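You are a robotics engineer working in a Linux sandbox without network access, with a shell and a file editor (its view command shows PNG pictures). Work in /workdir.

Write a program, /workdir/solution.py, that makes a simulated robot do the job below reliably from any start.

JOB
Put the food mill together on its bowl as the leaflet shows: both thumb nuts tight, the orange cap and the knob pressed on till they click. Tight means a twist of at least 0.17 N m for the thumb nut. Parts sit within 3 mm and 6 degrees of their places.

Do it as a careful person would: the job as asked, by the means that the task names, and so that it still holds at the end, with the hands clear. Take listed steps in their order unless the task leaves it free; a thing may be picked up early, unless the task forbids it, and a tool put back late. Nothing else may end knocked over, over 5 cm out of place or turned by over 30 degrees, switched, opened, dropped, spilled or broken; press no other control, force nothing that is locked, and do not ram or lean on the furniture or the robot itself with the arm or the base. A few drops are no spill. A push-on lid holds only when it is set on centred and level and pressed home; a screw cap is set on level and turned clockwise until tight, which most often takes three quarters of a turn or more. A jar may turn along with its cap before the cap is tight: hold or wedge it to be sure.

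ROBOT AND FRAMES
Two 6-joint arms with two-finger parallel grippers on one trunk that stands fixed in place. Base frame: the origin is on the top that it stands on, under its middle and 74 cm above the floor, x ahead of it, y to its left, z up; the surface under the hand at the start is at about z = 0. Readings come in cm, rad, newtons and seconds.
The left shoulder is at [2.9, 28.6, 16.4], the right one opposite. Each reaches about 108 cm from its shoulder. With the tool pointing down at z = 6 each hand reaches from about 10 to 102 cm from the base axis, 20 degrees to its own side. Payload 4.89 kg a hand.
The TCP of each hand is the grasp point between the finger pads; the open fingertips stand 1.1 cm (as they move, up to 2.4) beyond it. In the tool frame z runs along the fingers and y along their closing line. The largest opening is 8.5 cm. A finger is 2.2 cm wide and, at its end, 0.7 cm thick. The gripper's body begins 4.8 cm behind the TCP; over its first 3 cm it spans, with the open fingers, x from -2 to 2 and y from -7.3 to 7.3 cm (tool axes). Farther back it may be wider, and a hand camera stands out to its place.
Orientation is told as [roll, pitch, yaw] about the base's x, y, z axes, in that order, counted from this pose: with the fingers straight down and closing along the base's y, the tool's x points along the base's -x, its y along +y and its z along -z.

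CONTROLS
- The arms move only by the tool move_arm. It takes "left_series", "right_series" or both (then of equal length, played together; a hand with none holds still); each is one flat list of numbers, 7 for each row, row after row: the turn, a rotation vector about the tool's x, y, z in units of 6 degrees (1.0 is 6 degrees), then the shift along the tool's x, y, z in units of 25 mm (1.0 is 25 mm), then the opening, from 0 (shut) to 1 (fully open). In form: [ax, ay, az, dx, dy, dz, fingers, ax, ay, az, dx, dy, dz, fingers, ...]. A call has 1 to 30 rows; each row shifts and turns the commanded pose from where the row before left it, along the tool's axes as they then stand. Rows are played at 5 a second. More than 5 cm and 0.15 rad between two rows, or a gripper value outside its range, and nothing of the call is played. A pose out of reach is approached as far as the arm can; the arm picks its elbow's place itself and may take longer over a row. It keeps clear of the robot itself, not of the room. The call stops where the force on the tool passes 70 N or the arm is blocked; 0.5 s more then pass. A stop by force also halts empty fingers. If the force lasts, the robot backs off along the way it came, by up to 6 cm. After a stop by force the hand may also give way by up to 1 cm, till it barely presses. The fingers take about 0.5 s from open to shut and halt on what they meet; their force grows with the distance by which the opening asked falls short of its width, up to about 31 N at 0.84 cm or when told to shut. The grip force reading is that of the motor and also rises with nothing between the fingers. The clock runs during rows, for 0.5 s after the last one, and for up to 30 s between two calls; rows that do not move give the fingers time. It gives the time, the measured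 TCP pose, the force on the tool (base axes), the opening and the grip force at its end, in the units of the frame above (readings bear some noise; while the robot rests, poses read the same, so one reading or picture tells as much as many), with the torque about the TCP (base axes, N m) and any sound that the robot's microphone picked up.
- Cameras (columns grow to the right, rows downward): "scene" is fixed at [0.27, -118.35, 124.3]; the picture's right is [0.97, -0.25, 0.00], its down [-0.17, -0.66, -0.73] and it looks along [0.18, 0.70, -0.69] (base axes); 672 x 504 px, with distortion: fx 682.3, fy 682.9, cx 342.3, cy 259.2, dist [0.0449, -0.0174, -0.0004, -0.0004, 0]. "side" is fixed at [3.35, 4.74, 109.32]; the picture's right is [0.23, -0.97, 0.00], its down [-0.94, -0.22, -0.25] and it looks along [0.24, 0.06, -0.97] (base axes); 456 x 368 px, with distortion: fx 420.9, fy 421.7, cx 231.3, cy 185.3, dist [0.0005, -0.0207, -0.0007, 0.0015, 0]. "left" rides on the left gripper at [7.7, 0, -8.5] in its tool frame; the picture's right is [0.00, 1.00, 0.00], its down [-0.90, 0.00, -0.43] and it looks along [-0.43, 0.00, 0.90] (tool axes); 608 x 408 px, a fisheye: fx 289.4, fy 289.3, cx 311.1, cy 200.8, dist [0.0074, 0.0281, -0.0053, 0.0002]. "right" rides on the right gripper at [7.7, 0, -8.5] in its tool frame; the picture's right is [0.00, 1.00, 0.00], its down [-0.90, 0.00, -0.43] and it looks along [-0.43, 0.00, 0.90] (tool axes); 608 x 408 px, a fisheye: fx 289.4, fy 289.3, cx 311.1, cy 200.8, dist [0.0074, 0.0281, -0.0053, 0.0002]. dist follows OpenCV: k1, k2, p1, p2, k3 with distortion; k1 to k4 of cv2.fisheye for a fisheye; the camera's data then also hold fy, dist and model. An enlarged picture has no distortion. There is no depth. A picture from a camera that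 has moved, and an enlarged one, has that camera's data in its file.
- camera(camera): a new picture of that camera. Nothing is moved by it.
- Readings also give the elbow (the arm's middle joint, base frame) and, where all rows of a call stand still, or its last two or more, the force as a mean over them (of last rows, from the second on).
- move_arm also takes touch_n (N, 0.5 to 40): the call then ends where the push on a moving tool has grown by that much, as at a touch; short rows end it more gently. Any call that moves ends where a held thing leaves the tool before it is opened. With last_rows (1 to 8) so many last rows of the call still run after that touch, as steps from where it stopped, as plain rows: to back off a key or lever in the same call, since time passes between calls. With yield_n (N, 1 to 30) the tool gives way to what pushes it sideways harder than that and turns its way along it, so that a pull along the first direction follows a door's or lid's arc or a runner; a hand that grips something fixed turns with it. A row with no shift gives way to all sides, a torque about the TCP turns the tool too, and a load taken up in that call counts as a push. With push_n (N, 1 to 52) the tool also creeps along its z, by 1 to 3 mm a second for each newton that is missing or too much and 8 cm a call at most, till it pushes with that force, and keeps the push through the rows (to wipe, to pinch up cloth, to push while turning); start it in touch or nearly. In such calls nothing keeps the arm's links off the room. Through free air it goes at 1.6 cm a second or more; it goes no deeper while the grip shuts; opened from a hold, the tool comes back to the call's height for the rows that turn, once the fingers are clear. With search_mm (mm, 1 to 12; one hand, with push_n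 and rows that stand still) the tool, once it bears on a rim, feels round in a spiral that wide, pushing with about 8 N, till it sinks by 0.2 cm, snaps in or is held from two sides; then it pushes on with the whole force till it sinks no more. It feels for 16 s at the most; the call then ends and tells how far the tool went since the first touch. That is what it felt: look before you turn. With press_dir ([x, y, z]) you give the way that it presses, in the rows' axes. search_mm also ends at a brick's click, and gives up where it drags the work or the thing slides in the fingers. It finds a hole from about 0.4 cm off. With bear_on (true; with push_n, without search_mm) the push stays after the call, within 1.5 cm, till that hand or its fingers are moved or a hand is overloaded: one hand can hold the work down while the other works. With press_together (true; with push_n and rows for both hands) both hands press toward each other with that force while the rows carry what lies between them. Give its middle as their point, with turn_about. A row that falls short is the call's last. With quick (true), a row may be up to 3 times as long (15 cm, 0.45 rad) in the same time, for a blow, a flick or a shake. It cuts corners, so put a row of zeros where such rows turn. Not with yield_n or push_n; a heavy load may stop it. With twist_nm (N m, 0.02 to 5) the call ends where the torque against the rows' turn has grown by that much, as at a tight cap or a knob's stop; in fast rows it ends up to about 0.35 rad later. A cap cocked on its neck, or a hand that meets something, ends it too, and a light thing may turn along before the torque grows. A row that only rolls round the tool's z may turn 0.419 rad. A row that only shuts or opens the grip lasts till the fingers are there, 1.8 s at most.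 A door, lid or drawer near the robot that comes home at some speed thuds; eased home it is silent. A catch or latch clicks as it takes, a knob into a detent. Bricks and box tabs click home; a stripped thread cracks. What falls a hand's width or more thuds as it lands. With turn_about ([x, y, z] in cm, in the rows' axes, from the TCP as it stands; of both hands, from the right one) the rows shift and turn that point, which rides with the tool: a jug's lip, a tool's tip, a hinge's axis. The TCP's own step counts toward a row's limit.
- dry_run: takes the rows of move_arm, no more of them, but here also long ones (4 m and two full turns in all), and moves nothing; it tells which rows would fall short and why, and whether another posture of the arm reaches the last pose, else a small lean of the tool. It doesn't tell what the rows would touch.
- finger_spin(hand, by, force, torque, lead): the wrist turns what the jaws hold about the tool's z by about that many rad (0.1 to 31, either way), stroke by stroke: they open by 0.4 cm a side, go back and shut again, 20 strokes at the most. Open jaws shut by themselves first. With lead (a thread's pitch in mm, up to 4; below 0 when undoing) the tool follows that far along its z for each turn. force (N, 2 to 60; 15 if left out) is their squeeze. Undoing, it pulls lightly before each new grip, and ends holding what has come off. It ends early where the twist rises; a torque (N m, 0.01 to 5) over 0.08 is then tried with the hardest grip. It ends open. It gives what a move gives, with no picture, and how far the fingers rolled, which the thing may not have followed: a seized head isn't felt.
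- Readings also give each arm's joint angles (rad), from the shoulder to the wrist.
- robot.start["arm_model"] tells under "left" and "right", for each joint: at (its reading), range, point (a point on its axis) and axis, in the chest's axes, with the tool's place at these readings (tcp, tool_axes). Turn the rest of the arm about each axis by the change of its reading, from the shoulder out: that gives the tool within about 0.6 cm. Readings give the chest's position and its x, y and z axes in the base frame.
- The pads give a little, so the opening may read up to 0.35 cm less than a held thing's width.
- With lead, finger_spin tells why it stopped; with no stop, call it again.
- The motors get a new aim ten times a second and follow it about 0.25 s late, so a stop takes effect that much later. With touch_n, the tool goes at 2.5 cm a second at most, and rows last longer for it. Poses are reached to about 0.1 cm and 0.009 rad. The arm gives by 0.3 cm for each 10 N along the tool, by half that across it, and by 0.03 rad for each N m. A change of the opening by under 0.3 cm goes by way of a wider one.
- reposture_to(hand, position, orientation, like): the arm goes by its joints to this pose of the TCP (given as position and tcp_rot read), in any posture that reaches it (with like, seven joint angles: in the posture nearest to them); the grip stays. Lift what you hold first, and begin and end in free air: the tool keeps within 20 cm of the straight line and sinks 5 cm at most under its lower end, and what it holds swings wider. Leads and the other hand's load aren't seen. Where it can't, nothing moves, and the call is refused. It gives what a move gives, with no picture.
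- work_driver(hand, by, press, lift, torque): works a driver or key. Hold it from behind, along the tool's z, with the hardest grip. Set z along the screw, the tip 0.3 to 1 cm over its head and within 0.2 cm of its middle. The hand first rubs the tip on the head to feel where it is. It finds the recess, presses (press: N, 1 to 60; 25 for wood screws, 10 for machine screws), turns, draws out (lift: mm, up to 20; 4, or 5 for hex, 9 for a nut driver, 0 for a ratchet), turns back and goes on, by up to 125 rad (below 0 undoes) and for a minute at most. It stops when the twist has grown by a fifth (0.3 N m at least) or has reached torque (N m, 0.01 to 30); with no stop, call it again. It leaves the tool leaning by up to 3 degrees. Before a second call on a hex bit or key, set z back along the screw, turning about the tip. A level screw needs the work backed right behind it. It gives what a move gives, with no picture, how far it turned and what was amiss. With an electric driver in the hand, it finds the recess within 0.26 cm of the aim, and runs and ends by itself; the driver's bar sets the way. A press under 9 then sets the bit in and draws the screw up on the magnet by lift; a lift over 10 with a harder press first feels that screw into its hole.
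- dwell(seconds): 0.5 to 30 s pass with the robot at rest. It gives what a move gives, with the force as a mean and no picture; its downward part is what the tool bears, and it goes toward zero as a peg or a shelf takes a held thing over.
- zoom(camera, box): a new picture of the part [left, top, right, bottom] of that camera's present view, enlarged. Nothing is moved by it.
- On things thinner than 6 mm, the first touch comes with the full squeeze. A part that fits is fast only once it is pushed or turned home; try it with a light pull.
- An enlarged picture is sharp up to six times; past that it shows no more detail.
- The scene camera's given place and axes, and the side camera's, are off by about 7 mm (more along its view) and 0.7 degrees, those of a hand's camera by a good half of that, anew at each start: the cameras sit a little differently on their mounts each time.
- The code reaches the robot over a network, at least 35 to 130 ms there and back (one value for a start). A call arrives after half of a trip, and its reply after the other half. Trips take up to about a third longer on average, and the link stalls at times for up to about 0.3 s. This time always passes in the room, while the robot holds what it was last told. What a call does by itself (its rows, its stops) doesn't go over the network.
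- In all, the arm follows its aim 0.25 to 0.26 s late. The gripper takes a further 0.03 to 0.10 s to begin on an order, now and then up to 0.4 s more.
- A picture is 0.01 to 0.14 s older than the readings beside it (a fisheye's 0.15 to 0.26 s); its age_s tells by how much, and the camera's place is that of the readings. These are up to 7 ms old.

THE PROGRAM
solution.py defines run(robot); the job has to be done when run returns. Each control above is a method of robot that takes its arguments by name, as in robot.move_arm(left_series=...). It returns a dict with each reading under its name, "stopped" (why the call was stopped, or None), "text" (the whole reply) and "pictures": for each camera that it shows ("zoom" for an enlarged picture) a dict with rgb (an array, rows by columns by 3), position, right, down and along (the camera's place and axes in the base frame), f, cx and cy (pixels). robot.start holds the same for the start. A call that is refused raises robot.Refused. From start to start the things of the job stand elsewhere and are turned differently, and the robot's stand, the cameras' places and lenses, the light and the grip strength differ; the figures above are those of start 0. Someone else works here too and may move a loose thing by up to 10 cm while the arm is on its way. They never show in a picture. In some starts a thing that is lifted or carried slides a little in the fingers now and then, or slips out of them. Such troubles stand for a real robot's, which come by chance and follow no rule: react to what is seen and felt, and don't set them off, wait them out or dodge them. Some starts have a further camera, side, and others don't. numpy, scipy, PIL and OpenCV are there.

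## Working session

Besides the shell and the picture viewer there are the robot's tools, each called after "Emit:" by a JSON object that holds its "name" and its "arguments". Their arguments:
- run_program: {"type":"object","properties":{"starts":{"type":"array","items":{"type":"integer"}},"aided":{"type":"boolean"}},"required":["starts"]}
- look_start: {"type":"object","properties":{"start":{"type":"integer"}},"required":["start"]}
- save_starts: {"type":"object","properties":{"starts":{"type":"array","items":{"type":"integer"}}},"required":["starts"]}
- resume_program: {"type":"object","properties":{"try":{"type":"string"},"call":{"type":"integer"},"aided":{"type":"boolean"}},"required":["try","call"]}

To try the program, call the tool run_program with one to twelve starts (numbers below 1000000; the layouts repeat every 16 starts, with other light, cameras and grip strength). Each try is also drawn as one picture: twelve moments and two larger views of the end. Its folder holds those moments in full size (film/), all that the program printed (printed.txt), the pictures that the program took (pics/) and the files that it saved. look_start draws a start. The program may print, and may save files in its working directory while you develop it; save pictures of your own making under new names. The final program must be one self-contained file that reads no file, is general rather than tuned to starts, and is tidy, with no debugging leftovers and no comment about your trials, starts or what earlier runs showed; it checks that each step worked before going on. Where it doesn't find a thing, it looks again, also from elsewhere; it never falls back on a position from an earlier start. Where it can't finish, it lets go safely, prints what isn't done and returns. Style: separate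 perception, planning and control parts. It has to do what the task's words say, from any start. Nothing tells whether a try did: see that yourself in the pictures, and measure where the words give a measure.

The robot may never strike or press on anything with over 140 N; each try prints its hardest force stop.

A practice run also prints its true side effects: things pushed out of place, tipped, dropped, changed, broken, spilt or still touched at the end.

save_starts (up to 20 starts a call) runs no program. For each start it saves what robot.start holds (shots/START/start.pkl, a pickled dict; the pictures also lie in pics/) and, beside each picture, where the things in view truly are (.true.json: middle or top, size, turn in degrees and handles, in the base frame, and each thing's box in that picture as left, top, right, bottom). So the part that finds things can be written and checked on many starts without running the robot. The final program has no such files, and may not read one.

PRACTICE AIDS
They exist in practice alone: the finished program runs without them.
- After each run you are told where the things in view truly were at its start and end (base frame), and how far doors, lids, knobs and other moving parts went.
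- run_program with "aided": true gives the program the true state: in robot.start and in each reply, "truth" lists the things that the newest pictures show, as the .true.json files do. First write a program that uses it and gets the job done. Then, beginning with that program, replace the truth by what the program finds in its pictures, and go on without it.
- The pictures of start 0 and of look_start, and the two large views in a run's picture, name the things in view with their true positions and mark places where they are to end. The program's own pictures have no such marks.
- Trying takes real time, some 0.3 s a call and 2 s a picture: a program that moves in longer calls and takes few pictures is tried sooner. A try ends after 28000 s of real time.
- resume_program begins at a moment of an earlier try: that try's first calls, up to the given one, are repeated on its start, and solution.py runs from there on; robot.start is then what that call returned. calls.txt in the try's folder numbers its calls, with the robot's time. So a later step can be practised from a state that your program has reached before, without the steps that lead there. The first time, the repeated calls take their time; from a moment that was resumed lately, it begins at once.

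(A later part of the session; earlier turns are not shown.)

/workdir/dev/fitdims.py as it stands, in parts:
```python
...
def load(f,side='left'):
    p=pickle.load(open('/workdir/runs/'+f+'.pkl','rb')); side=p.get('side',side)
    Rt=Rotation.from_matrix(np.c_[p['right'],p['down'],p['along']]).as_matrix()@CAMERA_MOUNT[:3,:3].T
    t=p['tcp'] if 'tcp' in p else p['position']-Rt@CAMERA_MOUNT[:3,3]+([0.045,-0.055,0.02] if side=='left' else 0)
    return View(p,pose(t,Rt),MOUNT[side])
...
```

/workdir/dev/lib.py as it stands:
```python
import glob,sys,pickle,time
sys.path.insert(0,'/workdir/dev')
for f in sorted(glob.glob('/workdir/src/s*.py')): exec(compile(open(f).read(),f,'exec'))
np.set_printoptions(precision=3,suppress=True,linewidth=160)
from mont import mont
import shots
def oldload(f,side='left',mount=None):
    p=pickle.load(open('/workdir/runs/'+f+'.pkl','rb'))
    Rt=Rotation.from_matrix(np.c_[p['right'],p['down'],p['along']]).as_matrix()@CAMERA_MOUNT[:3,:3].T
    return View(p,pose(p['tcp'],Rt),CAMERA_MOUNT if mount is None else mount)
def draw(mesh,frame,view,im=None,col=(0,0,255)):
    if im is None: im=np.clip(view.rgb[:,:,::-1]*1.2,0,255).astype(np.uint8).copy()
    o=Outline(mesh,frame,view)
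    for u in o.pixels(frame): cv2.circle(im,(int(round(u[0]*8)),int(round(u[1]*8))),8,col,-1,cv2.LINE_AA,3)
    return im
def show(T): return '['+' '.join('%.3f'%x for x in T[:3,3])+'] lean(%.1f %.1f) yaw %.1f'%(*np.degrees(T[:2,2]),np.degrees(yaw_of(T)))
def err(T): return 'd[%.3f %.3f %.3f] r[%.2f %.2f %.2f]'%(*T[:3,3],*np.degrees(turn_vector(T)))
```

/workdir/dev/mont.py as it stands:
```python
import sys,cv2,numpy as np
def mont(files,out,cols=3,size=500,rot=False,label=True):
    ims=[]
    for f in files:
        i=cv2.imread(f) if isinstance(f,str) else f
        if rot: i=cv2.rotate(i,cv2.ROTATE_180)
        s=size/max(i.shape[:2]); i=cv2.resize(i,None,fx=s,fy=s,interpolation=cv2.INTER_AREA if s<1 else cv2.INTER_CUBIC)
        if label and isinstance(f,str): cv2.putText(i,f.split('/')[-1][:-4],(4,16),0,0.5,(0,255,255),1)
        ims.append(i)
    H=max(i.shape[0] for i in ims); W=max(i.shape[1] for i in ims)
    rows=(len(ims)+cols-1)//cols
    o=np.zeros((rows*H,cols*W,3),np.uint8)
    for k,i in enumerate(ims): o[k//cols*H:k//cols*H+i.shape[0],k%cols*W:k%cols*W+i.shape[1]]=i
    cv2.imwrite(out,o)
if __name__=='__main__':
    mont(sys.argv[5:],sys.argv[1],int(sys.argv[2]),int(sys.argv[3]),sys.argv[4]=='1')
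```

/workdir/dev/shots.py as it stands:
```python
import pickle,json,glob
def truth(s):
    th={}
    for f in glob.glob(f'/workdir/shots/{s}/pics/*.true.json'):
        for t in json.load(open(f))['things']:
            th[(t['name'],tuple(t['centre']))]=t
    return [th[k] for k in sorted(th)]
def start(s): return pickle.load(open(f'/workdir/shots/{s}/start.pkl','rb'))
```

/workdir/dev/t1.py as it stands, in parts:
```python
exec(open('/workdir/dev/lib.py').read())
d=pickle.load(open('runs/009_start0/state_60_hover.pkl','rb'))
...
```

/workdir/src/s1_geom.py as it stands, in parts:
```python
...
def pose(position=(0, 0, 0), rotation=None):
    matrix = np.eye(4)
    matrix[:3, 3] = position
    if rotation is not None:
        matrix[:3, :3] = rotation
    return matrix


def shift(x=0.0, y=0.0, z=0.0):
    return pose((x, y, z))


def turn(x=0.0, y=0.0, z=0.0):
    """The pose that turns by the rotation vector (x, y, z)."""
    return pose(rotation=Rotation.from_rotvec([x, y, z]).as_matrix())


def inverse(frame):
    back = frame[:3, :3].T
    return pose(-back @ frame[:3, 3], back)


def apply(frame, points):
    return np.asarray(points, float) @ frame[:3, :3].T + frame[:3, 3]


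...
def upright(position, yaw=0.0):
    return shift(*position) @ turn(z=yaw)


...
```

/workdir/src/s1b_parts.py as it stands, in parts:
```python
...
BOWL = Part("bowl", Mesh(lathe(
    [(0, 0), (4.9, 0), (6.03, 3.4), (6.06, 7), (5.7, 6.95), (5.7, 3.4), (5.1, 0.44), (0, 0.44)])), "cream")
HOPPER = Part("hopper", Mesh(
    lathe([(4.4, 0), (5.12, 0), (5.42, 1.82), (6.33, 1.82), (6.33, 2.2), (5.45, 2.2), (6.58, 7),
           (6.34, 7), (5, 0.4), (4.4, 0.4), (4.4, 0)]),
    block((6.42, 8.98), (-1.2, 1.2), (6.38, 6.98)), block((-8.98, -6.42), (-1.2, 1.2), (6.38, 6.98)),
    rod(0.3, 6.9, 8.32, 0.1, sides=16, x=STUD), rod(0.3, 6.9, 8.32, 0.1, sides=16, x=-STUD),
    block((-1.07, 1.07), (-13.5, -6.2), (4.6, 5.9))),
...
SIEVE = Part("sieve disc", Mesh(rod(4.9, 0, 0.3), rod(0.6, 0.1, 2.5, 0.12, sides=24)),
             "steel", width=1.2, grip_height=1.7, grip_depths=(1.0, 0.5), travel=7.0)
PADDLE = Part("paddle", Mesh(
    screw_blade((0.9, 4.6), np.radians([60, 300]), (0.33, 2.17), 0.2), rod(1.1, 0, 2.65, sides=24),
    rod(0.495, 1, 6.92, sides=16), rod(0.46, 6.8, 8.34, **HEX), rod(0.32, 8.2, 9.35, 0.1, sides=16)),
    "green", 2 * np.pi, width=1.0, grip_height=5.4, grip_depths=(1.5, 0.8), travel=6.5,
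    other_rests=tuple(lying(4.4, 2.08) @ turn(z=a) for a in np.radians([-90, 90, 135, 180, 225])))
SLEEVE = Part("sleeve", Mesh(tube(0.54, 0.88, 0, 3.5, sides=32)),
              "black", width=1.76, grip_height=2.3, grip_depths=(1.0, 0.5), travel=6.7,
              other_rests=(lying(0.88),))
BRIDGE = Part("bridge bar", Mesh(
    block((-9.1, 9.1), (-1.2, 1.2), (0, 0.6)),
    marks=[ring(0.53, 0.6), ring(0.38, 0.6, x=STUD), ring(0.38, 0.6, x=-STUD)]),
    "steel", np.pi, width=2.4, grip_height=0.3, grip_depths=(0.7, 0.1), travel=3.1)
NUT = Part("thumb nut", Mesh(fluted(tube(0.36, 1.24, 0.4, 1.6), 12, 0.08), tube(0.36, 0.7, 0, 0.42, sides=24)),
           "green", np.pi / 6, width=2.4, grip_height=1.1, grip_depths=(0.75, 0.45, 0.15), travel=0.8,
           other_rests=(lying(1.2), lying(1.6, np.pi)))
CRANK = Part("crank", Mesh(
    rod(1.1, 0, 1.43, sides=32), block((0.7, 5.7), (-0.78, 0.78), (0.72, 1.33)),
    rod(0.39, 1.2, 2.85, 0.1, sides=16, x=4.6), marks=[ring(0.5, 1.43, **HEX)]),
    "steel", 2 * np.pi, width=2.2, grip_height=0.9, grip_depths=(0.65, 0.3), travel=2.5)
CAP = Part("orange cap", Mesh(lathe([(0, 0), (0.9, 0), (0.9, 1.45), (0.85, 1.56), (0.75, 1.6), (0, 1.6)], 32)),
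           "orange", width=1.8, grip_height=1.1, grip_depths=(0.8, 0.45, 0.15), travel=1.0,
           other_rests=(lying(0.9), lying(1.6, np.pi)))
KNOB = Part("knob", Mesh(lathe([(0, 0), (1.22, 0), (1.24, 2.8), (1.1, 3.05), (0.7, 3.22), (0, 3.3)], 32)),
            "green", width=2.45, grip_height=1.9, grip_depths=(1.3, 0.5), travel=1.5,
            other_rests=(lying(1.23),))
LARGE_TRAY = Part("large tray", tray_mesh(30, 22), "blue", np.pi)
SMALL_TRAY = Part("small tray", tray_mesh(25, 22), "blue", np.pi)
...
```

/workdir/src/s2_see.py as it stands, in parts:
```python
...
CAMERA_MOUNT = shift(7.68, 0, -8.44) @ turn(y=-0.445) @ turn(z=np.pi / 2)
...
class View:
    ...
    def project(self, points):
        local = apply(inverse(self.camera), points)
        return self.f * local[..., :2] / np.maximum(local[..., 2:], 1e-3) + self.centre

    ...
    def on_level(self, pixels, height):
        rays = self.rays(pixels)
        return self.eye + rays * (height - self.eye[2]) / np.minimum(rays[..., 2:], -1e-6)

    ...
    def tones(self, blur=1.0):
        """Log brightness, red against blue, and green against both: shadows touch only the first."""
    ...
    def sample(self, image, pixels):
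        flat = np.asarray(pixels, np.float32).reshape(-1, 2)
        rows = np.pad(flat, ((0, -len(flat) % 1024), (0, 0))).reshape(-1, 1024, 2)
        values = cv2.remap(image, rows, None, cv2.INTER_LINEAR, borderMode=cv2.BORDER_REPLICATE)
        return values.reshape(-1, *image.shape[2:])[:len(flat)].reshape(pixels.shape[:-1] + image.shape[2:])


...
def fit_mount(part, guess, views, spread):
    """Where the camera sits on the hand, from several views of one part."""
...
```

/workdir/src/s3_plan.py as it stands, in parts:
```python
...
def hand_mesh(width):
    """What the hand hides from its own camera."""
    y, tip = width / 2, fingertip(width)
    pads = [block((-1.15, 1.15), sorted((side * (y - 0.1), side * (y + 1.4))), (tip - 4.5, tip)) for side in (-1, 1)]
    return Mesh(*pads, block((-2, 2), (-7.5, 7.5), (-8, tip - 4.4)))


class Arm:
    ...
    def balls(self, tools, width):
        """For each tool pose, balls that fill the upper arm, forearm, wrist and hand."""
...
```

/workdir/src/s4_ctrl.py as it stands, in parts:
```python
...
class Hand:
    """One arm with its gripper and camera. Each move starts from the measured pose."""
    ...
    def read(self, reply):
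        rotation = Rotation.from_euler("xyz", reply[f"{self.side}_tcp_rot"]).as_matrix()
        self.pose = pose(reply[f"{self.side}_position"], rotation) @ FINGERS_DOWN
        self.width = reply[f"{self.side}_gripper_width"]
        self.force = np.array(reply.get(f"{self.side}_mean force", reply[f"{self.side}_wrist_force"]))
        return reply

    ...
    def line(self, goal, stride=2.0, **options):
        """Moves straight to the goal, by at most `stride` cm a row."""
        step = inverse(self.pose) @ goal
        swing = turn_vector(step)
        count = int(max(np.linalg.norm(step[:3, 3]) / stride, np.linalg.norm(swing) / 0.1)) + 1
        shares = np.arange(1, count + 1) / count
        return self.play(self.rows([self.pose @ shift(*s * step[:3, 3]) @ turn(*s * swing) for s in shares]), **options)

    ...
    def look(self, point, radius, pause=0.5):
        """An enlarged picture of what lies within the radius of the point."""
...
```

Emit:
{"name": "run_program", "arguments": {"starts": [32,33,34,35,36,38,39,40,42,43,44,47], "aided": true}}

```text
start 32: the program ran to its end; ended at 70 s after 49 calls; force stops 0; side effects: none; picture: runs/024_start32/film.png
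truly, at the start (base frame, cm): puree bowl middle [27.5, 8.9, 3.5], turned 100.0 degrees; mill hopper middle [42.8, 44.4, 4.6], turned 131.0 degrees; sieve disc middle [35.6, 24.8, 1.7], turned -90.0 degrees; mill paddle middle [12.3, -10.9, 4.7], turned 161.0 degrees; spacer sleeve middle [25.8, -35.4, 1.8], turned -9.0 degrees; bridge bar middle [35.0, -18.0, 1.6], turned -90.0 degrees; mill crank middle [42.7, 1.8, 1.2], turned -59.0 degrees; thumb nut middle [50.6, -18.3, 0.8], turned 64.0 degrees; thumb nut middle [44.4, 12.8, 0.8], turned -160.0 degrees; shaft cap middle [30.6, -34.2, 0.8], turned 89.0 degrees; crank knob middle [26.9, -2.2, 1.7], turned 168.0 degrees; crank tray middle [38.0, -18.0, 1.2], turned -90.0 degrees; food mill leaflet middle [62.5, 7.4, 13.3], turned -91.0 degrees; hopper tray middle [39.6, 33.7, 0.6], turned -90.0 degrees
truly, at the end (base frame, cm): puree bowl middle [27.5, 8.9, 3.5], turned 100.0 degrees; mill hopper middle [42.8, 44.4, 4.6], turned 131.0 degrees; sieve disc middle [35.6, 24.8, 1.7], turned -90.0 degrees; mill paddle middle [12.3, -10.9, 4.7], turned 161.0 degrees; spacer sleeve middle [25.8, -35.4, 1.8], turned -9.0 degrees; bridge bar middle [35.0, -18.0, 1.6], turned -90.0 degrees; mill crank middle [42.7, 1.8, 1.2], turned -59.0 degrees; thumb nut middle [50.6, -18.3, 0.8], turned 64.0 degrees; thumb nut middle [44.4, 12.8, 0.8], turned -160.0 degrees; shaft cap middle [30.6, -34.2, 0.8], turned 89.0 degrees; crank knob middle [26.9, -2.2, 1.7], turned 168.0 degrees; hopper tray middle [39.6, 33.7, 0.6], turned -90.0 degrees; food mill leaflet middle [62.5, 7.4, 13.3], turned -91.0 degrees; crank tray middle [38.0, -18.0, 1.2], turned -90.0 degrees; folded yellow baby t-shirt middle [27.0, -65.5, 3.0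], turned -89.0 degrees; folded yellow baby t-shirt middle [27.8, -65.2, 1.0], turned -91.0 degrees
mount right d[0.248 0.197 0.237] r[-0.10 0.13 0.07] [0.8 0.6 0.8 0.8]
mount left d[-0.315 0.023 -0.649] r[0.30 0.33 -0.07] [0.8 0.6 0.8 0.6]
calls 50 pics 20 sim 69.6 cpu 8

start 33: the program ran to its end; ended at 75 s after 49 calls; force stops 0; side effects: none; picture: runs/024_start33/film.png
truly, at the start (base frame, cm): puree bowl middle [22.8, 7.1, 3.5], turned -18.0 degrees; mill hopper middle [37.1, 39.5, 4.6], turned -95.0 degrees; sieve disc middle [32.4, 25.9, 1.7], turned -95.0 degrees; mill paddle middle [46.1, -32.5, 5.1], turned 11.0 degrees; spacer sleeve middle [40.4, -24.1, 2.2], turned -68.0 degrees; bridge bar middle [35.0, -23.0, 1.6], turned -90.0 degrees; mill crank middle [42.7, 4.0, 1.2], turned 179.0 degrees; thumb nut middle [20.5, -24.5, 0.8], turned 101.0 degrees; thumb nut middle [22.8, -10.4, 0.8], turned 26.0 degrees; shaft cap middle [47.3, -9.4, 0.8], turned -148.0 degrees; crank knob middle [19.5, -32.5, 1.7], turned -109.0 degrees; crank tray middle [38.0, -23.0, 1.2], turned -90.0 degrees; food mill leaflet middle [61.9, 1.5, 13.3], turned -92.0 degrees; hopper tray middle [37.1, 34.3, 0.6], turned -95.0 degrees
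truly, at the end (base frame, cm): puree bowl middle [22.8, 7.1, 3.5], turned -18.0 degrees; mill hopper middle [37.1, 39.5, 4.6], turned -95.0 degrees; sieve disc middle [32.4, 25.9, 1.7], turned -95.0 degrees; mill paddle middle [46.1, -32.5, 5.1], turned 11.0 degrees; spacer sleeve middle [40.4, -24.1, 2.2], turned -68.0 degrees; bridge bar middle [35.0, -23.0, 1.6], turned -90.0 degrees; mill crank middle [42.7, 4.0, 1.2], turned 179.0 degrees; thumb nut middle [20.5, -24.5, 0.8], turned 101.0 degrees; thumb nut middle [22.8, -10.4, 0.8], turned 26.0 degrees; shaft cap middle [47.3, -9.4, 0.8], turned -148.0 degrees; crank knob middle [19.5, -32.5, 1.7], turned -109.0 degrees; hopper tray middle [37.1, 34.3, 0.6], turned -95.0 degrees; crank tray middle [38.0, -23.0, 1.2], turned -90.0 degrees; food mill leaflet middle [61.9, 1.5, 13.3], turned -92.0 degrees; folded yellow baby t-shirt middle [27.0, -70.5, 3.0], turned -89.0 degrees; folded yellow baby t-shirt middle [27.8, -70.2, 1.0], turned -91.0 degrees
mount right d[0.477 0.158 0.122] r[-0.15 -0.10 0.11] [0.8 0.6 0.8 0.8]
mount left d[0.227 0.109 0.422] r[-0.23 -0.01 0.05] [0.8 0.7 0.8 0.6]
calls 50 pics 20 sim 74.6 cpu 9

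start 34: the program ran to its end; ended at 69 s after 48 calls; force stops 0; side effects: none; picture: runs/024_start34/film.png
truly, at the start (base frame, cm): puree bowl middle [30.5, 14.9, 3.5], turned -179.0 degrees; mill hopper middle [43.3, 51.5, 4.6], turned 159.0 degrees; sieve disc middle [35.6, 32.4, 1.7], turned -89.0 degrees; mill paddle middle [44.5, 1.1, 4.9], turned 95.0 degrees; spacer sleeve middle [41.5, -9.0, 2.2], turned -119.0 degrees; bridge bar middle [35.0, -13.0, 1.6], turned -90.0 degrees; mill crank middle [15.5, -0.5, 1.2], turned 171.0 degrees; thumb nut middle [45.9, 14.6, 0.8], turned 2.0 degrees; thumb nut middle [23.4, -3.5, 0.8], turned 180.0 degrees; shaft cap middle [25.5, -20.8, 0.8], turned 180.0 degrees; crank knob middle [50.3, -19.1, 1.7], turned -99.0 degrees; crank tray middle [38.0, -13.0, 1.2], turned -90.0 degrees; food mill leaflet middle [62.2, 7.8, 13.3], turned -90.0 degrees; hopper tray middle [39.5, 41.3, 0.6], turned -89.0 degrees
truly, at the end (base frame, cm): puree bowl middle [30.5, 14.9, 3.5], turned -179.0 degrees; mill hopper middle [43.3, 51.5, 4.6], turned 159.0 degrees; sieve disc middle [35.6, 32.4, 1.7], turned -89.0 degrees; mill paddle middle [44.5, 1.1, 4.9], turned 95.0 degrees; spacer sleeve middle [41.5, -9.0, 2.2], turned -119.0 degrees; bridge bar middle [35.0, -13.0, 1.6], turned -90.0 degrees; mill crank middle [15.5, -0.5, 1.2], turned 171.0 degrees; thumb nut middle [45.9, 14.6, 0.8], turned 2.0 degrees; thumb nut middle [23.4, -3.5, 0.8], turned 180.0 degrees; shaft cap middle [25.5, -20.8, 0.8], turned 180.0 degrees; crank knob middle [50.3, -19.1, 1.7], turned -99.0 degrees; hopper tray middle [39.5, 41.3, 0.6], turned -89.0 degrees; food mill leaflet middle [62.2, 7.8, 13.3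], turned -90.0 degrees; folded yellow baby t-shirt middle [27.0, -60.5, 3.0], turned -89.0 degrees; crank tray middle [38.0, -13.0, 1.2], turned -90.0 degrees; folded yellow baby t-shirt middle [27.8, -60.2, 1.0], turned -91.0 degrees
mount right d[-0.313 -0.011 0.599] r[0.04 0.13 -0.14] [0.8 0.6 0.8 0.7]
mount left d[0.062 -0.172 0.357] r[0.48 0.29 0.25] [0.8 0.6 0.8 0.6]
calls 49 pics 20 sim 69.2 cpu 7

start 35: the program ran to its end; ended at 75 s after 49 calls; force stops 0; side effects: none; picture: runs/024_start35/film.png
truly, at the start (base frame, cm): puree bowl middle [27.5, 8.0, 3.5], turned -18.0 degrees; mill hopper middle [38.4, 44.4, 4.6], turned -95.0 degrees; sieve disc middle [33.5, 30.8, 1.7], turned -95.0 degrees; mill paddle middle [42.8, 7.5, 4.7], turned -51.0 degrees; spacer sleeve middle [43.9, -26.8, 2.2], turned -76.0 degrees; bridge bar middle [35.0, -18.0, 1.6], turned -90.0 degrees; mill crank middle [50.0, -20.0, 1.7], turned 5.0 degrees; thumb nut middle [12.7, -12.9, 0.8], turned -19.0 degrees; thumb nut middle [40.0, -9.3, 1.2], turned -119.0 degrees; shaft cap middle [47.3, -34.7, 0.8], turned -160.0 degrees; crank knob middle [22.7, -14.6, 1.7], turned -10.0 degrees; food mill leaflet middle [62.5, 7.4, 13.3], turned -91.0 degrees; crank tray middle [38.0, -18.0, 1.2], turned -90.0 degrees; hopper tray middle [38.3, 39.2, 0.6], turned -95.0 degrees
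truly, at the end (base frame, cm): puree bowl middle [27.5, 8.0, 3.5], turned -18.0 degrees; mill hopper middle [38.4, 44.4, 4.6], turned -95.0 degrees; sieve disc middle [33.5, 30.8, 1.7], turned -95.0 degrees; mill paddle middle [42.8, 7.5, 4.7], turned -51.0 degrees; spacer sleeve middle [43.9, -26.8, 2.2], turned -76.0 degrees; bridge bar middle [35.0, -18.0, 1.6], turned -90.0 degrees; mill crank middle [50.0, -20.0, 1.7], turned 5.0 degrees; thumb nut middle [12.7, -12.9, 0.8], turned -19.0 degrees; thumb nut middle [40.0, -9.3, 1.2], turned -119.0 degrees; shaft cap middle [47.3, -34.7, 0.8], turned -160.0 degrees; crank knob middle [22.7, -14.6, 1.7], turned -10.0 degrees; food mill leaflet middle [62.5, 7.4, 13.3], turned -91.0 degrees; hopper tray middle [38.3, 39.2, 0.6], turned -95.0 degrees; crank tray middle [38.0, -18.0, 1.2], turned -90.0 degrees; folded yellow baby t-shirt middle [27.0, -65.5, 3.0], turned -89.0 degrees; folded yellow baby t-shirt middle [27.8, -65.2, 1.0], turned -91.0 degrees
mount right d[-0.079 -0.202 -1.025] r[0.09 -0.05 -0.05] [0.8 0.6 0.8 0.8]
mount left d[0.057 0.560 -0.642] r[-0.33 0.12 0.18] [0.8 0.6 0.8 0.6]
calls 50 pics 20 sim 74.6 cpu 9

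start 36: the program ran to its end; ended at 72 s after 49 calls; force stops 0; side effects: none; picture: runs/024_start36/film.png
truly, at the start (base frame, cm): puree bowl middle [22.7, 10.1, 3.5], turned -87.0 degrees; mill hopper middle [37.8, 48.0, 4.6], turned -98.0 degrees; sieve disc middle [32.2, 34.6, 1.7], turned -98.0 degrees; mill paddle middle [17.3, -4.8, 4.7], turned -131.0 degrees; spacer sleeve middle [57.9, -13.0, 1.8], turned -19.0 degrees; bridge bar middle [35.0, -13.0, 1.6], turned -90.0 degrees; mill crank middle [21.5, -20.2, 1.2], turned 76.0 degrees; thumb nut middle [38.4, 18.6, 0.8], turned -91.0 degrees; thumb nut middle [28.6, 22.4, 0.8], turned 151.0 degrees; shaft cap middle [32.7, 8.8, 0.8], turned -154.0 degrees; crank knob middle [44.4, 10.3, 1.7], turned 40.0 degrees; crank tray middle [38.0, -13.0, 1.2], turned -90.0 degrees; food mill leaflet middle [62.7, 14.0, 13.3], turned -88.0 degrees; hopper tray middle [37.4, 42.8, 0.6], turned -98.0 degrees
truly, at the end (base frame, cm): puree bowl middle [22.7, 10.1, 3.5], turned -87.0 degrees; mill hopper middle [37.8, 48.0, 4.6], turned -98.0 degrees; sieve disc middle [32.2, 34.6, 1.7], turned -98.0 degrees; mill paddle middle [17.3, -4.8, 4.7], turned -131.0 degrees; spacer sleeve middle [57.9, -13.0, 1.8], turned -19.0 degrees; bridge bar middle [35.0, -13.0, 1.6], turned -90.0 degrees; mill crank middle [21.5, -20.2, 1.2], turned 76.0 degrees; thumb nut middle [38.4, 18.6, 0.8], turned -91.0 degrees; thumb nut middle [28.6, 22.4, 0.8], turned 151.0 degrees; shaft cap middle [32.7, 8.8, 0.8], turned -154.0 degrees; crank knob middle [44.4, 10.3, 1.7], turned 40.0 degrees; crank tray middle [38.0, -13.0, 1.2], turned -90.0 degrees; hopper tray middle [37.4, 42.8, 0.6],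 turned -98.0 degrees; food mill leaflet middle [62.7, 14.0, 13.3], turned -88.0 degrees; folded yellow baby t-shirt middle [27.0, -60.5, 3.0], turned -89.0 degrees; folded yellow baby t-shirt middle [27.8, -60.2, 1.0], turned -91.0 degrees
mount right d[0.096 0.393 -0.241] r[0.35 0.17 0.15] [0.8 0.7 0.8 0.8]
mount left d[-0.137 -0.354 0.626] r[0.25 -0.26 0.05] [0.8 0.6 0.8 0.6]
calls 50 pics 20 sim 71.8 cpu 7

start 38: the program ran to its end; ended at 80 s after 49 calls; force stops 0; side effects: none; picture: runs/024_start38/film.png
truly, at the start (base frame, cm): puree bowl middle [37.8, 5.6, 3.5], turned -121.0 degrees; mill hopper middle [38.5, 38.1, 4.6], turned -90.0 degrees; sieve disc middle [34.8, 24.1, 1.7], turned -90.0 degrees; mill paddle middle [18.8, -22.6, 4.7], turned 143.0 degrees; spacer sleeve middle [40.0, -20.4, 2.2], turned 62.0 degrees; bridge bar middle [35.0, -23.0, 1.6], turned -90.0 degrees; mill crank middle [57.5, -25.8, 1.2], turned 174.0 degrees; thumb nut middle [25.9, 8.0, 0.8], turned -58.0 degrees; thumb nut middle [30.2, -7.5, 0.8], turned 39.0 degrees; shaft cap middle [36.3, -37.1, 0.8], turned 140.0 degrees; crank knob middle [30.9, -40.3, 1.7], turned 57.0 degrees; crank tray middle [38.0, -23.0, 1.2], turned -90.0 degrees; food mill leaflet middle [62.2, 6.7, 13.3], turned -89.0 degrees; folded yellow baby t-shirt middle [27.0, -70.5, 3.0], turned -89.0 degrees
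truly, at the end (base frame, cm): puree bowl middle [37.8, 5.6, 3.5], turned -121.0 degrees; mill hopper middle [38.5, 38.1, 4.6], turned -90.0 degrees; sieve disc middle [34.8, 24.1, 1.7], turned -90.0 degrees; mill paddle middle [18.8, -22.6, 4.7], turned 143.0 degrees; spacer sleeve middle [40.0, -20.4, 2.2], turned 62.0 degrees; bridge bar middle [35.0, -23.0, 1.6], turned -90.0 degrees; mill crank middle [57.5, -25.8, 1.2], turned 174.0 degrees; thumb nut middle [25.9, 8.0, 0.8], turned -58.0 degrees; thumb nut middle [30.2, -7.5, 0.8], turned 39.0 degrees; shaft cap middle [36.3, -37.1, 0.8], turned 140.0 degrees; crank knob middle [30.9, -40.3, 1.7], turned 57.0 degrees; crank tray middle [38.0, -23.0, 1.2], turned -90.0 degrees; food mill leaflet middle [62.2, 6.7, 13.3], turned -89.0 degrees; hopper tray middle [38.8, 32.9, 0.6], turned -90.0 degrees; folded yellow baby t-shirt middle [27.0, -70.5, 3.0], turned -89.0 degrees; folded yellow baby t-shirt middle [27.8, -70.2, 1.0], turned -91.0 degrees
mount right d[0.187 -0.505 0.287] r[-1.45 0.48 -0.22] [0.4 0.5 0.5 0.5]
mount left d[0.295 -0.110 -0.494] r[-0.37 0.13 0.27] [0.9 0.6 0.8 0.7]
calls 50 pics 20 sim 79.7 cpu 11

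start 39: the program ran to its end; ended at 83 s after 50 calls; force stops 0; side effects: none; picture: runs/024_start39/film.png
truly, at the start (base frame, cm): puree bowl middle [27.0, 4.3, 3.5], turned -131.0 degrees; mill hopper middle [35.6, 42.7, 4.6], turned 154.0 degrees; sieve disc middle [33.8, 23.0, 1.7], turned -85.0 degrees; mill paddle middle [42.5, -16.3, 5.1], turned -90.0 degrees; spacer sleeve middle [51.9, -24.7, 1.8], turned 16.0 degrees; bridge bar middle [35.0, -23.0, 1.6], turned -90.0 degrees; mill crank middle [29.4, -40.4, 1.2], turned -32.0 degrees; thumb nut middle [19.7, -19.6, 0.8], turned 85.0 degrees; thumb nut middle [21.8, -9.4, 0.8], turned -140.0 degrees; shaft cap middle [23.5, -20.2, 0.8], turned -3.0 degrees; crank knob middle [40.1, -4.2, 1.7], turned 157.0 degrees; crank tray middle [38.0, -23.0, 1.2], turned -90.0 degrees; food mill leaflet middle [62.5, 2.1, 13.3], turned -91.0 degrees
truly, at the end (base frame, cm): puree bowl middle [27.0, 4.3, 3.5], turned -131.0 degrees; mill hopper middle [35.6, 42.7, 4.6], turned 154.0 degrees; sieve disc middle [33.8, 23.0, 1.7], turned -85.0 degrees; mill paddle middle [42.5, -16.3, 5.1], turned -90.0 degrees; spacer sleeve middle [51.9, -24.7, 1.8], turned 16.0 degrees; bridge bar middle [35.0, -23.0, 1.6], turned -90.0 degrees; mill crank middle [29.4, -40.4, 1.2], turned -32.0 degrees; thumb nut middle [19.7, -19.6, 0.8], turned 85.0 degrees; thumb nut middle [21.8, -9.4, 0.8], turned -140.0 degrees; shaft cap middle [23.5, -20.2, 0.8], turned -3.0 degrees; crank knob middle [40.1, -4.2, 1.7], turned 157.0 degrees; hopper tray middle [37.0, 32.1, 0.6], turned -85.0 degrees; food mill leaflet middle [62.5, 2.1, 13.3], turned -91.0 degrees; crank tray middle [38.0, -23.0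, 1.2], turned -90.0 degrees; folded yellow baby t-shirt middle [27.0, -70.5, 3.0], turned -89.0 degrees; folded yellow baby t-shirt middle [27.8, -70.2, 1.0], turned -91.0 degrees
mount right d[0.281 -0.014 -0.166] r[-0.22 -0.15 -0.06] [0.8 0.6 0.8 0.8]
mount left d[-0.110 -0.021 1.059] r[0.43 0.58 -0.04] [0.8 0.6 0.8 0.7]
calls 51 pics 20 sim 82.7 cpu 11

start 40: the program ran to its end; ended at 67 s after 48 calls; force stops 0; side effects: none; picture: runs/024_start40/film.png
truly, at the start (base frame, cm): puree bowl middle [28.7, 13.7, 3.5], turned 146.0 degrees; mill hopper middle [33.3, 46.2, 4.6], turned -93.0 degrees; sieve disc middle [28.8, 32.5, 1.7], turned -93.0 degrees; mill paddle middle [41.7, -7.5, 5.1], turned 177.0 degrees; spacer sleeve middle [42.4, 6.4, 1.8], turned 47.0 degrees; bridge bar middle [30.0, -13.0, 1.6], turned -90.0 degrees; mill crank middle [16.7, -1.1, 1.2], turned -55.0 degrees; thumb nut middle [15.8, -13.1, 0.8], turned 127.0 degrees; thumb nut middle [45.3, -17.0, 0.8], turned -124.0 degrees; shaft cap middle [39.6, -19.7, 1.2], turned -58.0 degrees; crank knob middle [41.4, 14.5, 1.7], turned 135.0 degrees; hopper tray middle [33.4, 41.0, 0.6], turned -93.0 degrees; food mill leaflet middle [57.6, 10.9, 13.3], turned -90.0 degrees; crank tray middle [33.0, -13.0, 1.2], turned -90.0 degrees
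truly, at the end (base frame, cm): puree bowl middle [28.7, 13.7, 3.5], turned 146.0 degrees; mill hopper middle [33.3, 46.2, 4.6], turned -93.0 degrees; sieve disc middle [28.8, 32.5, 1.7], turned -93.0 degrees; mill paddle middle [41.7, -7.5, 5.1], turned 177.0 degrees; spacer sleeve middle [42.4, 6.4, 1.8], turned 47.0 degrees; bridge bar middle [30.0, -13.0, 1.6], turned -90.0 degrees; mill crank middle [16.7, -1.1, 1.2], turned -55.0 degrees; thumb nut middle [15.8, -13.1, 0.8], turned 127.0 degrees; thumb nut middle [45.3, -17.0, 0.8], turned -124.0 degrees; shaft cap middle [39.6, -19.7, 1.2], turned -58.0 degrees; crank knob middle [41.4, 14.5, 1.7], turned 135.0 degrees; food mill leaflet middle [57.6, 10.9, 13.3], turned -90.0 degrees; hopper tray middle [33.4, 41.0, 0.6], turned -93.0 degrees; crank tray middle [33.0, -13.0, 1.2], turned -90.0 degrees; folded yellow baby t-shirt middle [22.0, -60.5, 3.0], turned -89.0 degrees; folded yellow baby t-shirt middle [22.8, -60.2, 1.0], turned -91.0 degrees
mount right d[-0.163 -0.013 0.120] r[0.07 0.43 -0.14] [0.8 0.7 0.8 0.8]
mount left d[-0.074 -0.499 -0.034] r[0.36 0.12 -0.41] [0.8 0.6 0.7 0.7]
calls 49 pics 20 sim 66.8 cpu 8

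start 42: the program ran to its end; ended at 71 s after 49 calls; force stops 0; side effects: none; picture: runs/024_start42/film.png
truly, at the start (base frame, cm): puree bowl middle [23.7, 8.4, 3.5], turned -129.0 degrees; mill hopper middle [38.3, 40.1, 4.6], turned -88.0 degrees; sieve disc middle [35.2, 26.0, 1.7], turned -88.0 degrees; mill paddle middle [45.7, 1.8, 4.7], turned -173.0 degrees; spacer sleeve middle [48.4, 12.2, 1.8], turned -37.0 degrees; bridge bar middle [35.0, -18.0, 1.6], turned -90.0 degrees; mill crank middle [19.0, -24.0, 1.2], turned -118.0 degrees; thumb nut middle [25.8, -14.8, 0.8], turned -19.0 degrees; thumb nut middle [24.5, -3.1, 0.8], turned -9.0 degrees; shaft cap middle [45.4, -8.4, 1.2], turned -38.0 degrees; crank knob middle [20.5, -30.5, 1.7], turned 175.0 degrees; crank tray middle [38.0, -18.0, 1.2], turned -90.0 degrees; food mill leaflet middle [62.9, 15.2, 13.3], turned -90.0 degrees; hopper tray middle [38.9, 35.0, 0.6], turned -88.0 degrees
truly, at the end (base frame, cm): puree bowl middle [23.7, 8.4, 3.5], turned -129.0 degrees; mill hopper middle [38.3, 40.1, 4.6], turned -88.0 degrees; sieve disc middle [35.2, 26.0, 1.7], turned -88.0 degrees; mill paddle middle [45.7, 1.8, 4.7], turned -173.0 degrees; spacer sleeve middle [48.4, 12.2, 1.8], turned -37.0 degrees; bridge bar middle [35.0, -18.0, 1.6], turned -90.0 degrees; mill crank middle [19.0, -24.0, 1.2], turned -118.0 degrees; thumb nut middle [25.8, -14.8, 0.8], turned -19.0 degrees; thumb nut middle [24.5, -3.1, 0.8], turned -9.0 degrees; shaft cap middle [45.4, -8.4, 1.2], turned -38.0 degrees; crank knob middle [20.5, -30.5, 1.7], turned 175.0 degrees; hopper tray middle [38.9, 35.0, 0.6], turned -88.0 degrees; food mill leaflet middle [62.9, 15.2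, 13.3], turned -90.0 degrees; crank tray middle [38.0, -18.0, 1.2], turned -90.0 degrees; folded yellow baby t-shirt middle [27.0, -65.5, 3.0], turned -89.0 degrees; folded yellow baby t-shirt middle [27.8, -65.2, 1.0], turned -91.0 degrees
mount right d[-0.244 -0.042 0.506] r[0.00 -0.13 0.41] [0.8 0.6 0.8 0.8]
mount left d[-0.016 0.425 0.158] r[0.30 -0.05 0.15] [0.8 0.6 0.8 0.7]
calls 50 pics 20 sim 71.3 cpu 8

start 43: the program ran to its end; ended at 85 s after 50 calls; force stops 0; side effects: none; picture: runs/024_start43/film.png
truly, at the start (base frame, cm): puree bowl middle [24.5, 3.1, 3.5], turned -81.0 degrees; mill hopper middle [36.5, 39.5, 4.6], turned 165.0 degrees; sieve disc middle [30.6, 18.6, 1.7], turned -88.0 degrees; mill paddle middle [37.5, -16.3, 5.1], turned -90.0 degrees; spacer sleeve middle [29.5, -7.0, 1.8], turned -116.0 degrees; bridge bar middle [30.0, -23.0, 1.6], turned -90.0 degrees; mill crank middle [43.2, -40.4, 1.2], turned -76.0 degrees; thumb nut middle [38.9, 3.9, 0.8], turned 49.0 degrees; thumb nut middle [15.1, -16.6, 0.8], turned -44.0 degrees; shaft cap middle [20.6, -16.2, 0.8], turned 176.0 degrees; crank knob middle [37.7, -28.1, 2.1], turned 95.0 degrees; food mill leaflet middle [57.9, 1.4, 13.3], turned -91.0 degrees; hopper tray middle [34.3, 27.5, 0.6], turned -88.0 degrees; crank tray middle [33.0, -23.0, 1.2], turned -90.0 degrees
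truly, at the end (base frame, cm): puree bowl middle [24.5, 3.1, 3.5], turned -81.0 degrees; mill hopper middle [36.5, 39.5, 4.6], turned 165.0 degrees; sieve disc middle [30.6, 18.6, 1.7], turned -88.0 degrees; mill paddle middle [37.5, -16.3, 5.1], turned -90.0 degrees; spacer sleeve middle [29.5, -7.0, 1.8], turned -116.0 degrees; bridge bar middle [30.0, -23.0, 1.6], turned -90.0 degrees; mill crank middle [43.2, -40.4, 1.2], turned -76.0 degrees; thumb nut middle [38.9, 3.9, 0.8], turned 49.0 degrees; thumb nut middle [15.1, -16.6, 0.8], turned -44.0 degrees; shaft cap middle [20.6, -16.2, 0.8], turned 176.0 degrees; crank knob middle [37.7, -28.1, 2.1], turned 95.0 degrees; hopper tray middle [34.3, 27.5, 0.6], turned -88.0 degrees; food mill leaflet middle [57.9, 1.4, 13.3], turned -91.0 degrees; crank tray middle [33.0, -23.0, 1.2], turned -90.0 degrees; folded yellow baby t-shirt middle [22.0, -70.5, 3.0], turned -89.0 degrees; folded yellow baby t-shirt middle [22.8, -70.2, 1.0], turned -91.0 degrees
mount right d[0.381 0.205 -0.170] r[-0.14 0.06 0.25] [0.8 0.6 0.8 0.8]
mount left d[0.080 0.415 0.268] r[0.05 -0.47 -0.04] [0.8 0.6 0.7 0.7]
calls 51 pics 20 sim 85.1 cpu 13

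start 44: the program ran to its end; ended at 71 s after 48 calls; force stops 0; side effects: none; picture: runs/024_start44/film.png
truly, at the start (base frame, cm): puree bowl middle [37.6, 16.6, 3.5], turned -93.0 degrees; mill hopper middle [34.0, 49.1, 4.6], turned -91.0 degrees; sieve disc middle [34.2, 32.6, 1.7], turned -91.0 degrees; mill paddle middle [21.8, 13.1, 4.7], turned 81.0 degrees; spacer sleeve middle [38.9, -8.6, 2.2], turned 148.0 degrees; bridge bar middle [34.6, -13.9, 1.6], turned -89.0 degrees; mill crank middle [17.5, -20.7, 1.2], turned 19.0 degrees; thumb nut middle [25.9, 20.6, 0.8], turned 1.0 degrees; thumb nut middle [34.0, 6.9, 0.8], turned -90.0 degrees; shaft cap middle [35.6, -35.7, 0.8], turned 70.0 degrees; crank knob middle [46.0, 1.3, 1.7], turned 145.0 degrees; food mill leaflet middle [61.8, 11.5, 13.3], turned -87.0 degrees; hopper tray middle [38.3, 41.3, 0.6], turned -91.0 degrees; crank tray middle [37.6, -13.8, 1.2], turned -89.0 degrees
truly, at the end (base frame, cm): puree bowl middle [37.6, 16.6, 3.5], turned -93.0 degrees; mill hopper middle [34.0, 49.1, 4.6], turned -91.0 degrees; sieve disc middle [34.2, 32.6, 1.7], turned -91.0 degrees; mill paddle middle [21.8, 13.1, 4.7], turned 81.0 degrees; spacer sleeve middle [38.9, -8.6, 2.2], turned 148.0 degrees; bridge bar middle [34.6, -13.9, 1.6], turned -89.0 degrees; mill crank middle [17.5, -20.7, 1.2], turned 19.0 degrees; thumb nut middle [25.9, 20.6, 0.8], turned 1.0 degrees; thumb nut middle [34.0, 6.9, 0.8], turned -90.0 degrees; shaft cap middle [35.6, -35.7, 0.8], turned 70.0 degrees; crank knob middle [46.0, 1.3, 1.7], turned 145.0 degrees; food mill leaflet middle [61.8, 11.5, 13.3], turned -87.0 degrees; crank tray middle [37.6, -13.8, 1.2], turned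 -89.0 degrees; hopper tray middle [38.3, 41.3, 0.6], turned -91.0 degrees; folded yellow baby t-shirt middle [27.0, -60.5, 3.0], turned -89.0 degrees; folded yellow baby t-shirt middle [27.8, -60.2, 1.0], turned -91.0 degrees
mount right d[-0.063 -0.092 -0.604] r[0.22 0.01 -0.26] [0.8 0.6 0.8 0.8]
mount left d[-0.183 -0.209 -0.243] r[-0.17 0.24 0.02] [0.8 0.6 0.7 0.6]
calls 49 pics 20 sim 71.1 cpu 8

start 47: the program ran to its end; ended at 77 s after 49 calls; force stops 0; side effects: none; picture: runs/024_start47/film.png
truly, at the start (base frame, cm): puree bowl middle [23.4, 4.7, 3.5], turned -6.0 degrees; mill hopper middle [38.3, 46.1, 4.6], turned 104.0 degrees; sieve disc middle [34.6, 28.0, 1.7], turned -88.0 degrees; mill paddle middle [45.4, -12.2, 5.1], turned -177.0 degrees; spacer sleeve middle [36.2, -34.7, 1.8], turned -14.0 degrees; bridge bar middle [35.0, -18.0, 1.6], turned -90.0 degrees; mill crank middle [41.1, 12.0, 1.2], turned 160.0 degrees; thumb nut middle [29.3, 15.5, 0.8], turned 4.0 degrees; thumb nut middle [22.0, -22.2, 0.8], turned -30.0 degrees; shaft cap middle [43.7, 1.7, 0.8], turned -75.0 degrees; crank knob middle [39.5, -1.9, 1.7], turned -179.0 degrees; food mill leaflet middle [61.8, 4.4, 13.3], turned -91.0 degrees; crank tray middle [38.0, -18.0, 1.2], turned -90.0 degrees; hopper tray middle [38.3, 36.9, 0.6], turned -88.0 degrees
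truly, at the end (base frame, cm): puree bowl middle [23.4, 4.7, 3.5], turned -6.0 degrees; mill hopper middle [38.3, 46.1, 4.6], turned 104.0 degrees; sieve disc middle [34.6, 28.0, 1.7], turned -88.0 degrees; mill paddle middle [45.4, -12.2, 5.1], turned -177.0 degrees; spacer sleeve middle [36.2, -34.7, 1.8], turned -14.0 degrees; bridge bar middle [35.0, -18.0, 1.6], turned -90.0 degrees; mill crank middle [41.1, 12.0, 1.2], turned 160.0 degrees; thumb nut middle [29.3, 15.5, 0.8], turned 4.0 degrees; thumb nut middle [22.0, -22.2, 0.8], turned -30.0 degrees; shaft cap middle [43.7, 1.7, 0.8], turned -75.0 degrees; crank knob middle [39.5, -1.9, 1.7], turned -179.0 degrees; crank tray middle [38.0, -18.0, 1.2], turned -90.0 degrees; food mill leaflet middle [61.8, 4.4, 13.3], turned -91.0 degrees; hopper tray middle [38.3, 36.9, 0.6], turned -88.0 degrees; folded yellow baby t-shirt middle [27.0, -65.5, 3.0], turned -89.0 degrees; folded yellow baby t-shirt middle [27.8, -65.2, 1.0], turned -91.0 degrees
mount right d[-0.616 -0.192 0.670] r[0.05 -0.09 0.41] [0.6 0.6 0.6 0.5]
mount left d[-0.275 0.362 -0.154] r[0.11 -0.17 0.12] [0.8 0.7 0.8 0.7]
calls 50 pics 20 sim 77.3 cpu 10
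```

```bash
cd /workdir; cat >> dev/lib.py <<'E'
NAMES={'puree bowl':BOWL,'mill hopper':HOPPER,'sieve disc':SIEVE,'mill paddle':PADDLE,'spacer sleeve':SLEEVE,'bridge bar':BRIDGE,'thumb nut':NUT,'mill crank':CRANK,'shaft cap':CAP,'crank knob':KNOB,'hopper tray':LARGE_TRAY,'crank tray':SMALL_TRAY}
def tpose(t):
    part=NAMES[t['name']]; c=list(t['centre'])
    if 'tray' in t['name']: return upright([c[0],c[1],0],np.radians(t['yaw']))
    return upright(c,np.radians(t['yaw']))@turn(y=np.radians(t['tilt']) if part is CRANK else 0)@shift(*-part.mesh.middle)
def truths(s): return [(NAMES[t['name']],tpose(t)) for t in shots.truth(s%16) if t['name'] in NAMES]
def unpack(r):
    r=dict(r)
    if r.get('pictures'): r['pictures']={k:dict(p,rgb=cv2.imdecode(p['rgb'],1)) for k,p in r['pictures'].items()}
    return r
def loadlog(d): return pickle.load(open(d+'/log.pkl','rb'))
class Replay:
    def __init__(s,log): s.start=unpack(log[0][2])
    def zoom(s,**k): return unpack(s.reply)
def logviews(d,mounts=None):
    """[(call, side, view)] of a run"""
    log=loadlog(d); rb=Replay(log); hands={s:Hand(rb,s) for s in('left','right')}; out=[]
    for i,(n,k,r) in enumerate(log):
        if 'time' in r:
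            for h in hands.values(): h.read(r)
        if n=='zoom':
            h=hands[k['camera']]; rb.reply=r
            if mounts: h.mount=mounts[h.side]
            v=h.look((30,0,0),5,pause=0); v.side=h.side
            v.balls=np.concatenate([b[0] for g in hands.values() for b in g.arm.balls(g.pose[None],g.width)[0][:3 if g is h else 4]])
            out.append((i,h.side,v))
    return out
SURVEYS=sorted(glob.glob('/workdir/runs/02[34]_*'),key=lambda d:int(d.split('start')[1]))
E
cat > dev/c1.py <<'E'
exec(open('/workdir/dev/lib.py').read())
import collections
out={}; stats=collections.defaultdict(list)
for d in SURVEYS:
    s=int(d.split('start')[1]); vs=logviews(d); n=9 if '023' in d else 12
    bowl=[p for q,p in truths(s) if q is BOWL][0]; mounts={}
    for side,cal in (('right',vs[n:n+4]),('left',vs[-4:])):
        best=None
        for off in [(0,0,0),(0,0,.7),(0,0,-.7),(.5,0,0),(-.5,0,0),(0,.5,0),(0,-.5,0)]:
            for _,_,v in cal: v.camera=v.tool@CAMERA_MOUNT@shift(*off)
            m,p,q=fit_mount(BOWL,bowl,[v for _,_,v in cal],(1,1,.02,.003,.003,1e-4))
            if best is None or q.mean()>best[0]: best=(q.mean(),m,off)
            if best[0]>.68: break
        mounts[side]=best[1]
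        if best[2]!=(0,0,0) or best[0]<.68: print(s,side,best[0],best[2],err(inverse(CAMERA_MOUNT)@best[1]))
    out[s]=mounts
pickle.dump(out,open('dev/mounts.pkl','wb'))
E
time python3 dev/c1.py
cat > dev/c2.py <<'E'
exec(open('/workdir/dev/lib.py').read())
import collections
M=pickle.load(open('dev/mounts.pkl','rb')); stats=collections.defaultdict(list)
def sil(mesh,frame,v):
    m=np.zeros(v.rgb.shape[:2],np.uint8)
    loc=apply(inverse(v.camera)@frame,mesh.triangles)
    for t in np.round(v.project(apply(frame,mesh.triangles[(loc[...,2]>1).all(1)]))).clip(-9999,9999).astype(np.int32): cv2.fillConvexPoly(m,t,1)
    return m
for d in SURVEYS:
    s=int(d.split('start')[1]); n=9 if '023' in d else 12; vs=logviews(d,M[s])[:n]; tr=truths(s)
    back=[p for q,p in tr if q is SMALL_TRAY][0][0,3]+36
    for side in('left','right'):
        px=collections.defaultdict(list)
        for _,sd,v in vs:
            if sd!=side: continue
            lab=np.zeros(v.rgb.shape[:2],np.uint8); W=v.on_level(np.stack(np.meshgrid(np.arange(608),np.arange(608)),-1),0)
            lab[(W[...,0]>12)&(W[...,0]<back-23)&(W[...,1]>-42)&(W[...,1]<55)]=1
            names=['','wood']
            for q,p in sorted(tr,key=lambda a:(('tray' not in a[0].name),a[0].mesh.high[2])):
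                m=sil(q.mesh,p,v); lab[cv2.dilate(m,np.ones((7,7)))>0]=0; lab[cv2.erode(m,np.ones((5,5)))>0]=len(names); names.append(q.name)
            lab[cv2.dilate(sil(hand_mesh(8.5),v.tool,v),np.ones((25,25)))>0]=0
            for b in v.balls:
                l=apply(inverse(v.camera),b[:3])
                if l[2]>b[3]: cv2.circle(lab,np.round(v.project(b[:3])).astype(int).tolist(),int(v.f*b[3]/l[2]*1.3),0,-1)
            t=v.tones()
            for k,nm in enumerate(names):
                if k and (lab==k).any(): px[nm].append(t[lab==k])
        wood=np.median(np.concatenate(px['wood']),0); stats['WOOD'].append(wood[None])
        for nm,p in px.items():
            p=np.concatenate(p)
            if len(p)>100: stats[nm].append(p[np.random.randint(len(p),size=300)]-wood)
pickle.dump(dict(stats),open('dev/stats.pkl','wb'))
for nm,p in stats.items():
    p=np.concatenate(p); print('%-12s'%nm,*[np.percentile(p[:,k],[3,15,50,85,97]).round(2) for k in range(3)])
import matplotlib; matplotlib.use('Agg'); import matplotlib.pyplot as P
f,ax=P.subplots(1,2,figsize=(16,8))
for i,(nm,p) in enumerate(stats.items()):
    if nm=='WOOD': continue
    p=np.concatenate(p)[::4]
    for a,k in zip(ax,(2,0)): a.plot(p[:,1],p[:,k],'.',ms=2,color=P.cm.tab20(i*3%20),label=nm)
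ax[0].legend(markerscale=8); ax[0].grid(); ax[1].grid(); P.tight_layout(); P.savefig('v/a.png',dpi=85)
E
python3 dev/c2.py
```

```text
38 right 0.7200024547853257 (0, 0, -0.7) d[0.232 -0.078 -0.252] r[-0.17 0.29 -0.23]
47 right 0.7070638322699505 (0, 0, -0.7) d[-0.661 -0.144 0.658] r[0.18 0.03 0.47]
WOOD         [4.46 4.62 4.7  4.82 5.02] [0.45 0.47 0.51 0.56 0.58] [0.03 0.04 0.05 0.07 0.07]
wood         [-0.64 -0.34  0.    0.13  0.22] [-0.1  -0.05  0.    0.04  0.08] [-0.02 -0.01 -0.    0.01  0.02]
large tray   [-0.84 -0.5  -0.26 -0.14 -0.07] [-0.77 -0.76 -0.75 -0.71 -0.65] [-0.05 -0.04 -0.04 -0.03 -0.02]
thumb nut    [-0.99 -0.67 -0.07  0.04  0.17] [-0.56 -0.53 -0.51 -0.36 -0.09] [0.4  0.49 0.57 0.63 0.74]
sieve disc   [-0.25 -0.09  0.08  0.27  0.63] [-0.6  -0.58 -0.56 -0.54 -0.5 ] [-0.05 -0.04 -0.03 -0.03 -0.02]
bowl         [-0.41 -0.04  0.35  0.54  0.66] [-0.29 -0.2  -0.15 -0.01  0.07] [0.03 0.05 0.07 0.1  0.13]
hopper       [-0.33 -0.03  0.36  0.57  0.67] [-0.56 -0.55 -0.54 -0.51 -0.46] [-0.04 -0.03 -0.03 -0.01  0.62]
small tray   [-1.04 -0.47 -0.22 -0.1   0.01] [-0.77 -0.75 -0.74 -0.7  -0.47] [-0.05 -0.04 -0.04 -0.03 -0.01]
bridge bar   [-0.3   0.2   0.35  0.55  0.76] [-0.64 -0.58 -0.55 -0.53 -0.48] [-0.05 -0.04 -0.04 -0.03 -0.03]
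crank        [-0.53 -0.18  0.17  0.43  0.73] [-0.6  -0.57 -0.54 -0.42 -0.12] [-0.05 -0.05 -0.04 -0.03 -0.02]
knob         [-0.98 -0.67 -0.23  0.04  0.22] [-0.59 -0.53 -0.47 -0.2  -0.03] [0.32 0.45 0.58 0.63 0.65]
paddle       [-0.72 -0.42 -0.15 -0.03  0.16] [-0.58 -0.55 -0.52 -0.48 -0.3 ] [0.1  0.47 0.59 0.65 0.68]
orange cap   [-0.97 -0.58 -0.1   0.06  0.16] [0.47 0.7  0.94 1.14 1.41] [-0.04  0.01  0.09  0.17  0.25]
sleeve       [-2.17 -1.57 -1.1  -0.72 -0.47] [-0.71 -0.65 -0.52 -0.14  0.03] [-0.07 -0.06 -0.04 -0.02  0.01]
real	0m19.579s
user	0m30.857s
sys	0m0.531s
Traceback (most recent call last):
  File "/workdir/dev/c2.py", line 35, in <module>
    import matplotlib; matplotlib.use('Agg'); import matplotlib.pyplot as P
    ^^^^^^^^^^^^^^^^^
ModuleNotFoundError: No module named 'matplotlib'
```

```bash
cd /workdir; cat > dev/c3.py <<'E'
exec(open('/workdir/dev/lib.py').read())
M=pickle.load(open('dev/mounts.pkl','rb')); ims=[]
s=46; vs=logviews('runs/023_start46',M[s]); tray=[p for q,p in truths(s) if q is SMALL_TRAY][0]
for k in (13,14,15,16):
    v=vs[k][2]; g=np.stack(np.meshgrid(np.arange(-13.5,13.5,.04),np.arange(12,-8,-.04)),-1)
    P=apply(tray,np.concatenate([g,np.full_like(g[...,:1],.4)],-1)); im=v.sample(v.rgb,v.project(P))[:,:,::-1]; im=np.clip(im*1.6,0,255).astype(np.uint8).copy()
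    for x in range(-12,13,2): cv2.line(im,(int((x+13.5)*25),0),(int((x+13.5)*25),12),(0,255,255)); cv2.putText(im,str(x),(int((x+13.5)*25)-6,24),0,.4,(0,255,255))
    for y in range(-6,12,2): cv2.line(im,(0,int((12-y)*25)),(12,int((12-y)*25)),(0,255,255)); cv2.putText(im,str(y),(14,int((12-y)*25)+4),0,.4,(0,255,255))
    print(apply(inverse(tray),v.eye)); ims.append(im)
mont(ims,'v/a.png',2,675)
E
python3 dev/c3.py
```

```text
[ 2.286 -2.276 27.168]
[  7.285 -15.915  22.078]
[-10.399 -13.285  22.442]
[-18.832   2.053  17.615]
```

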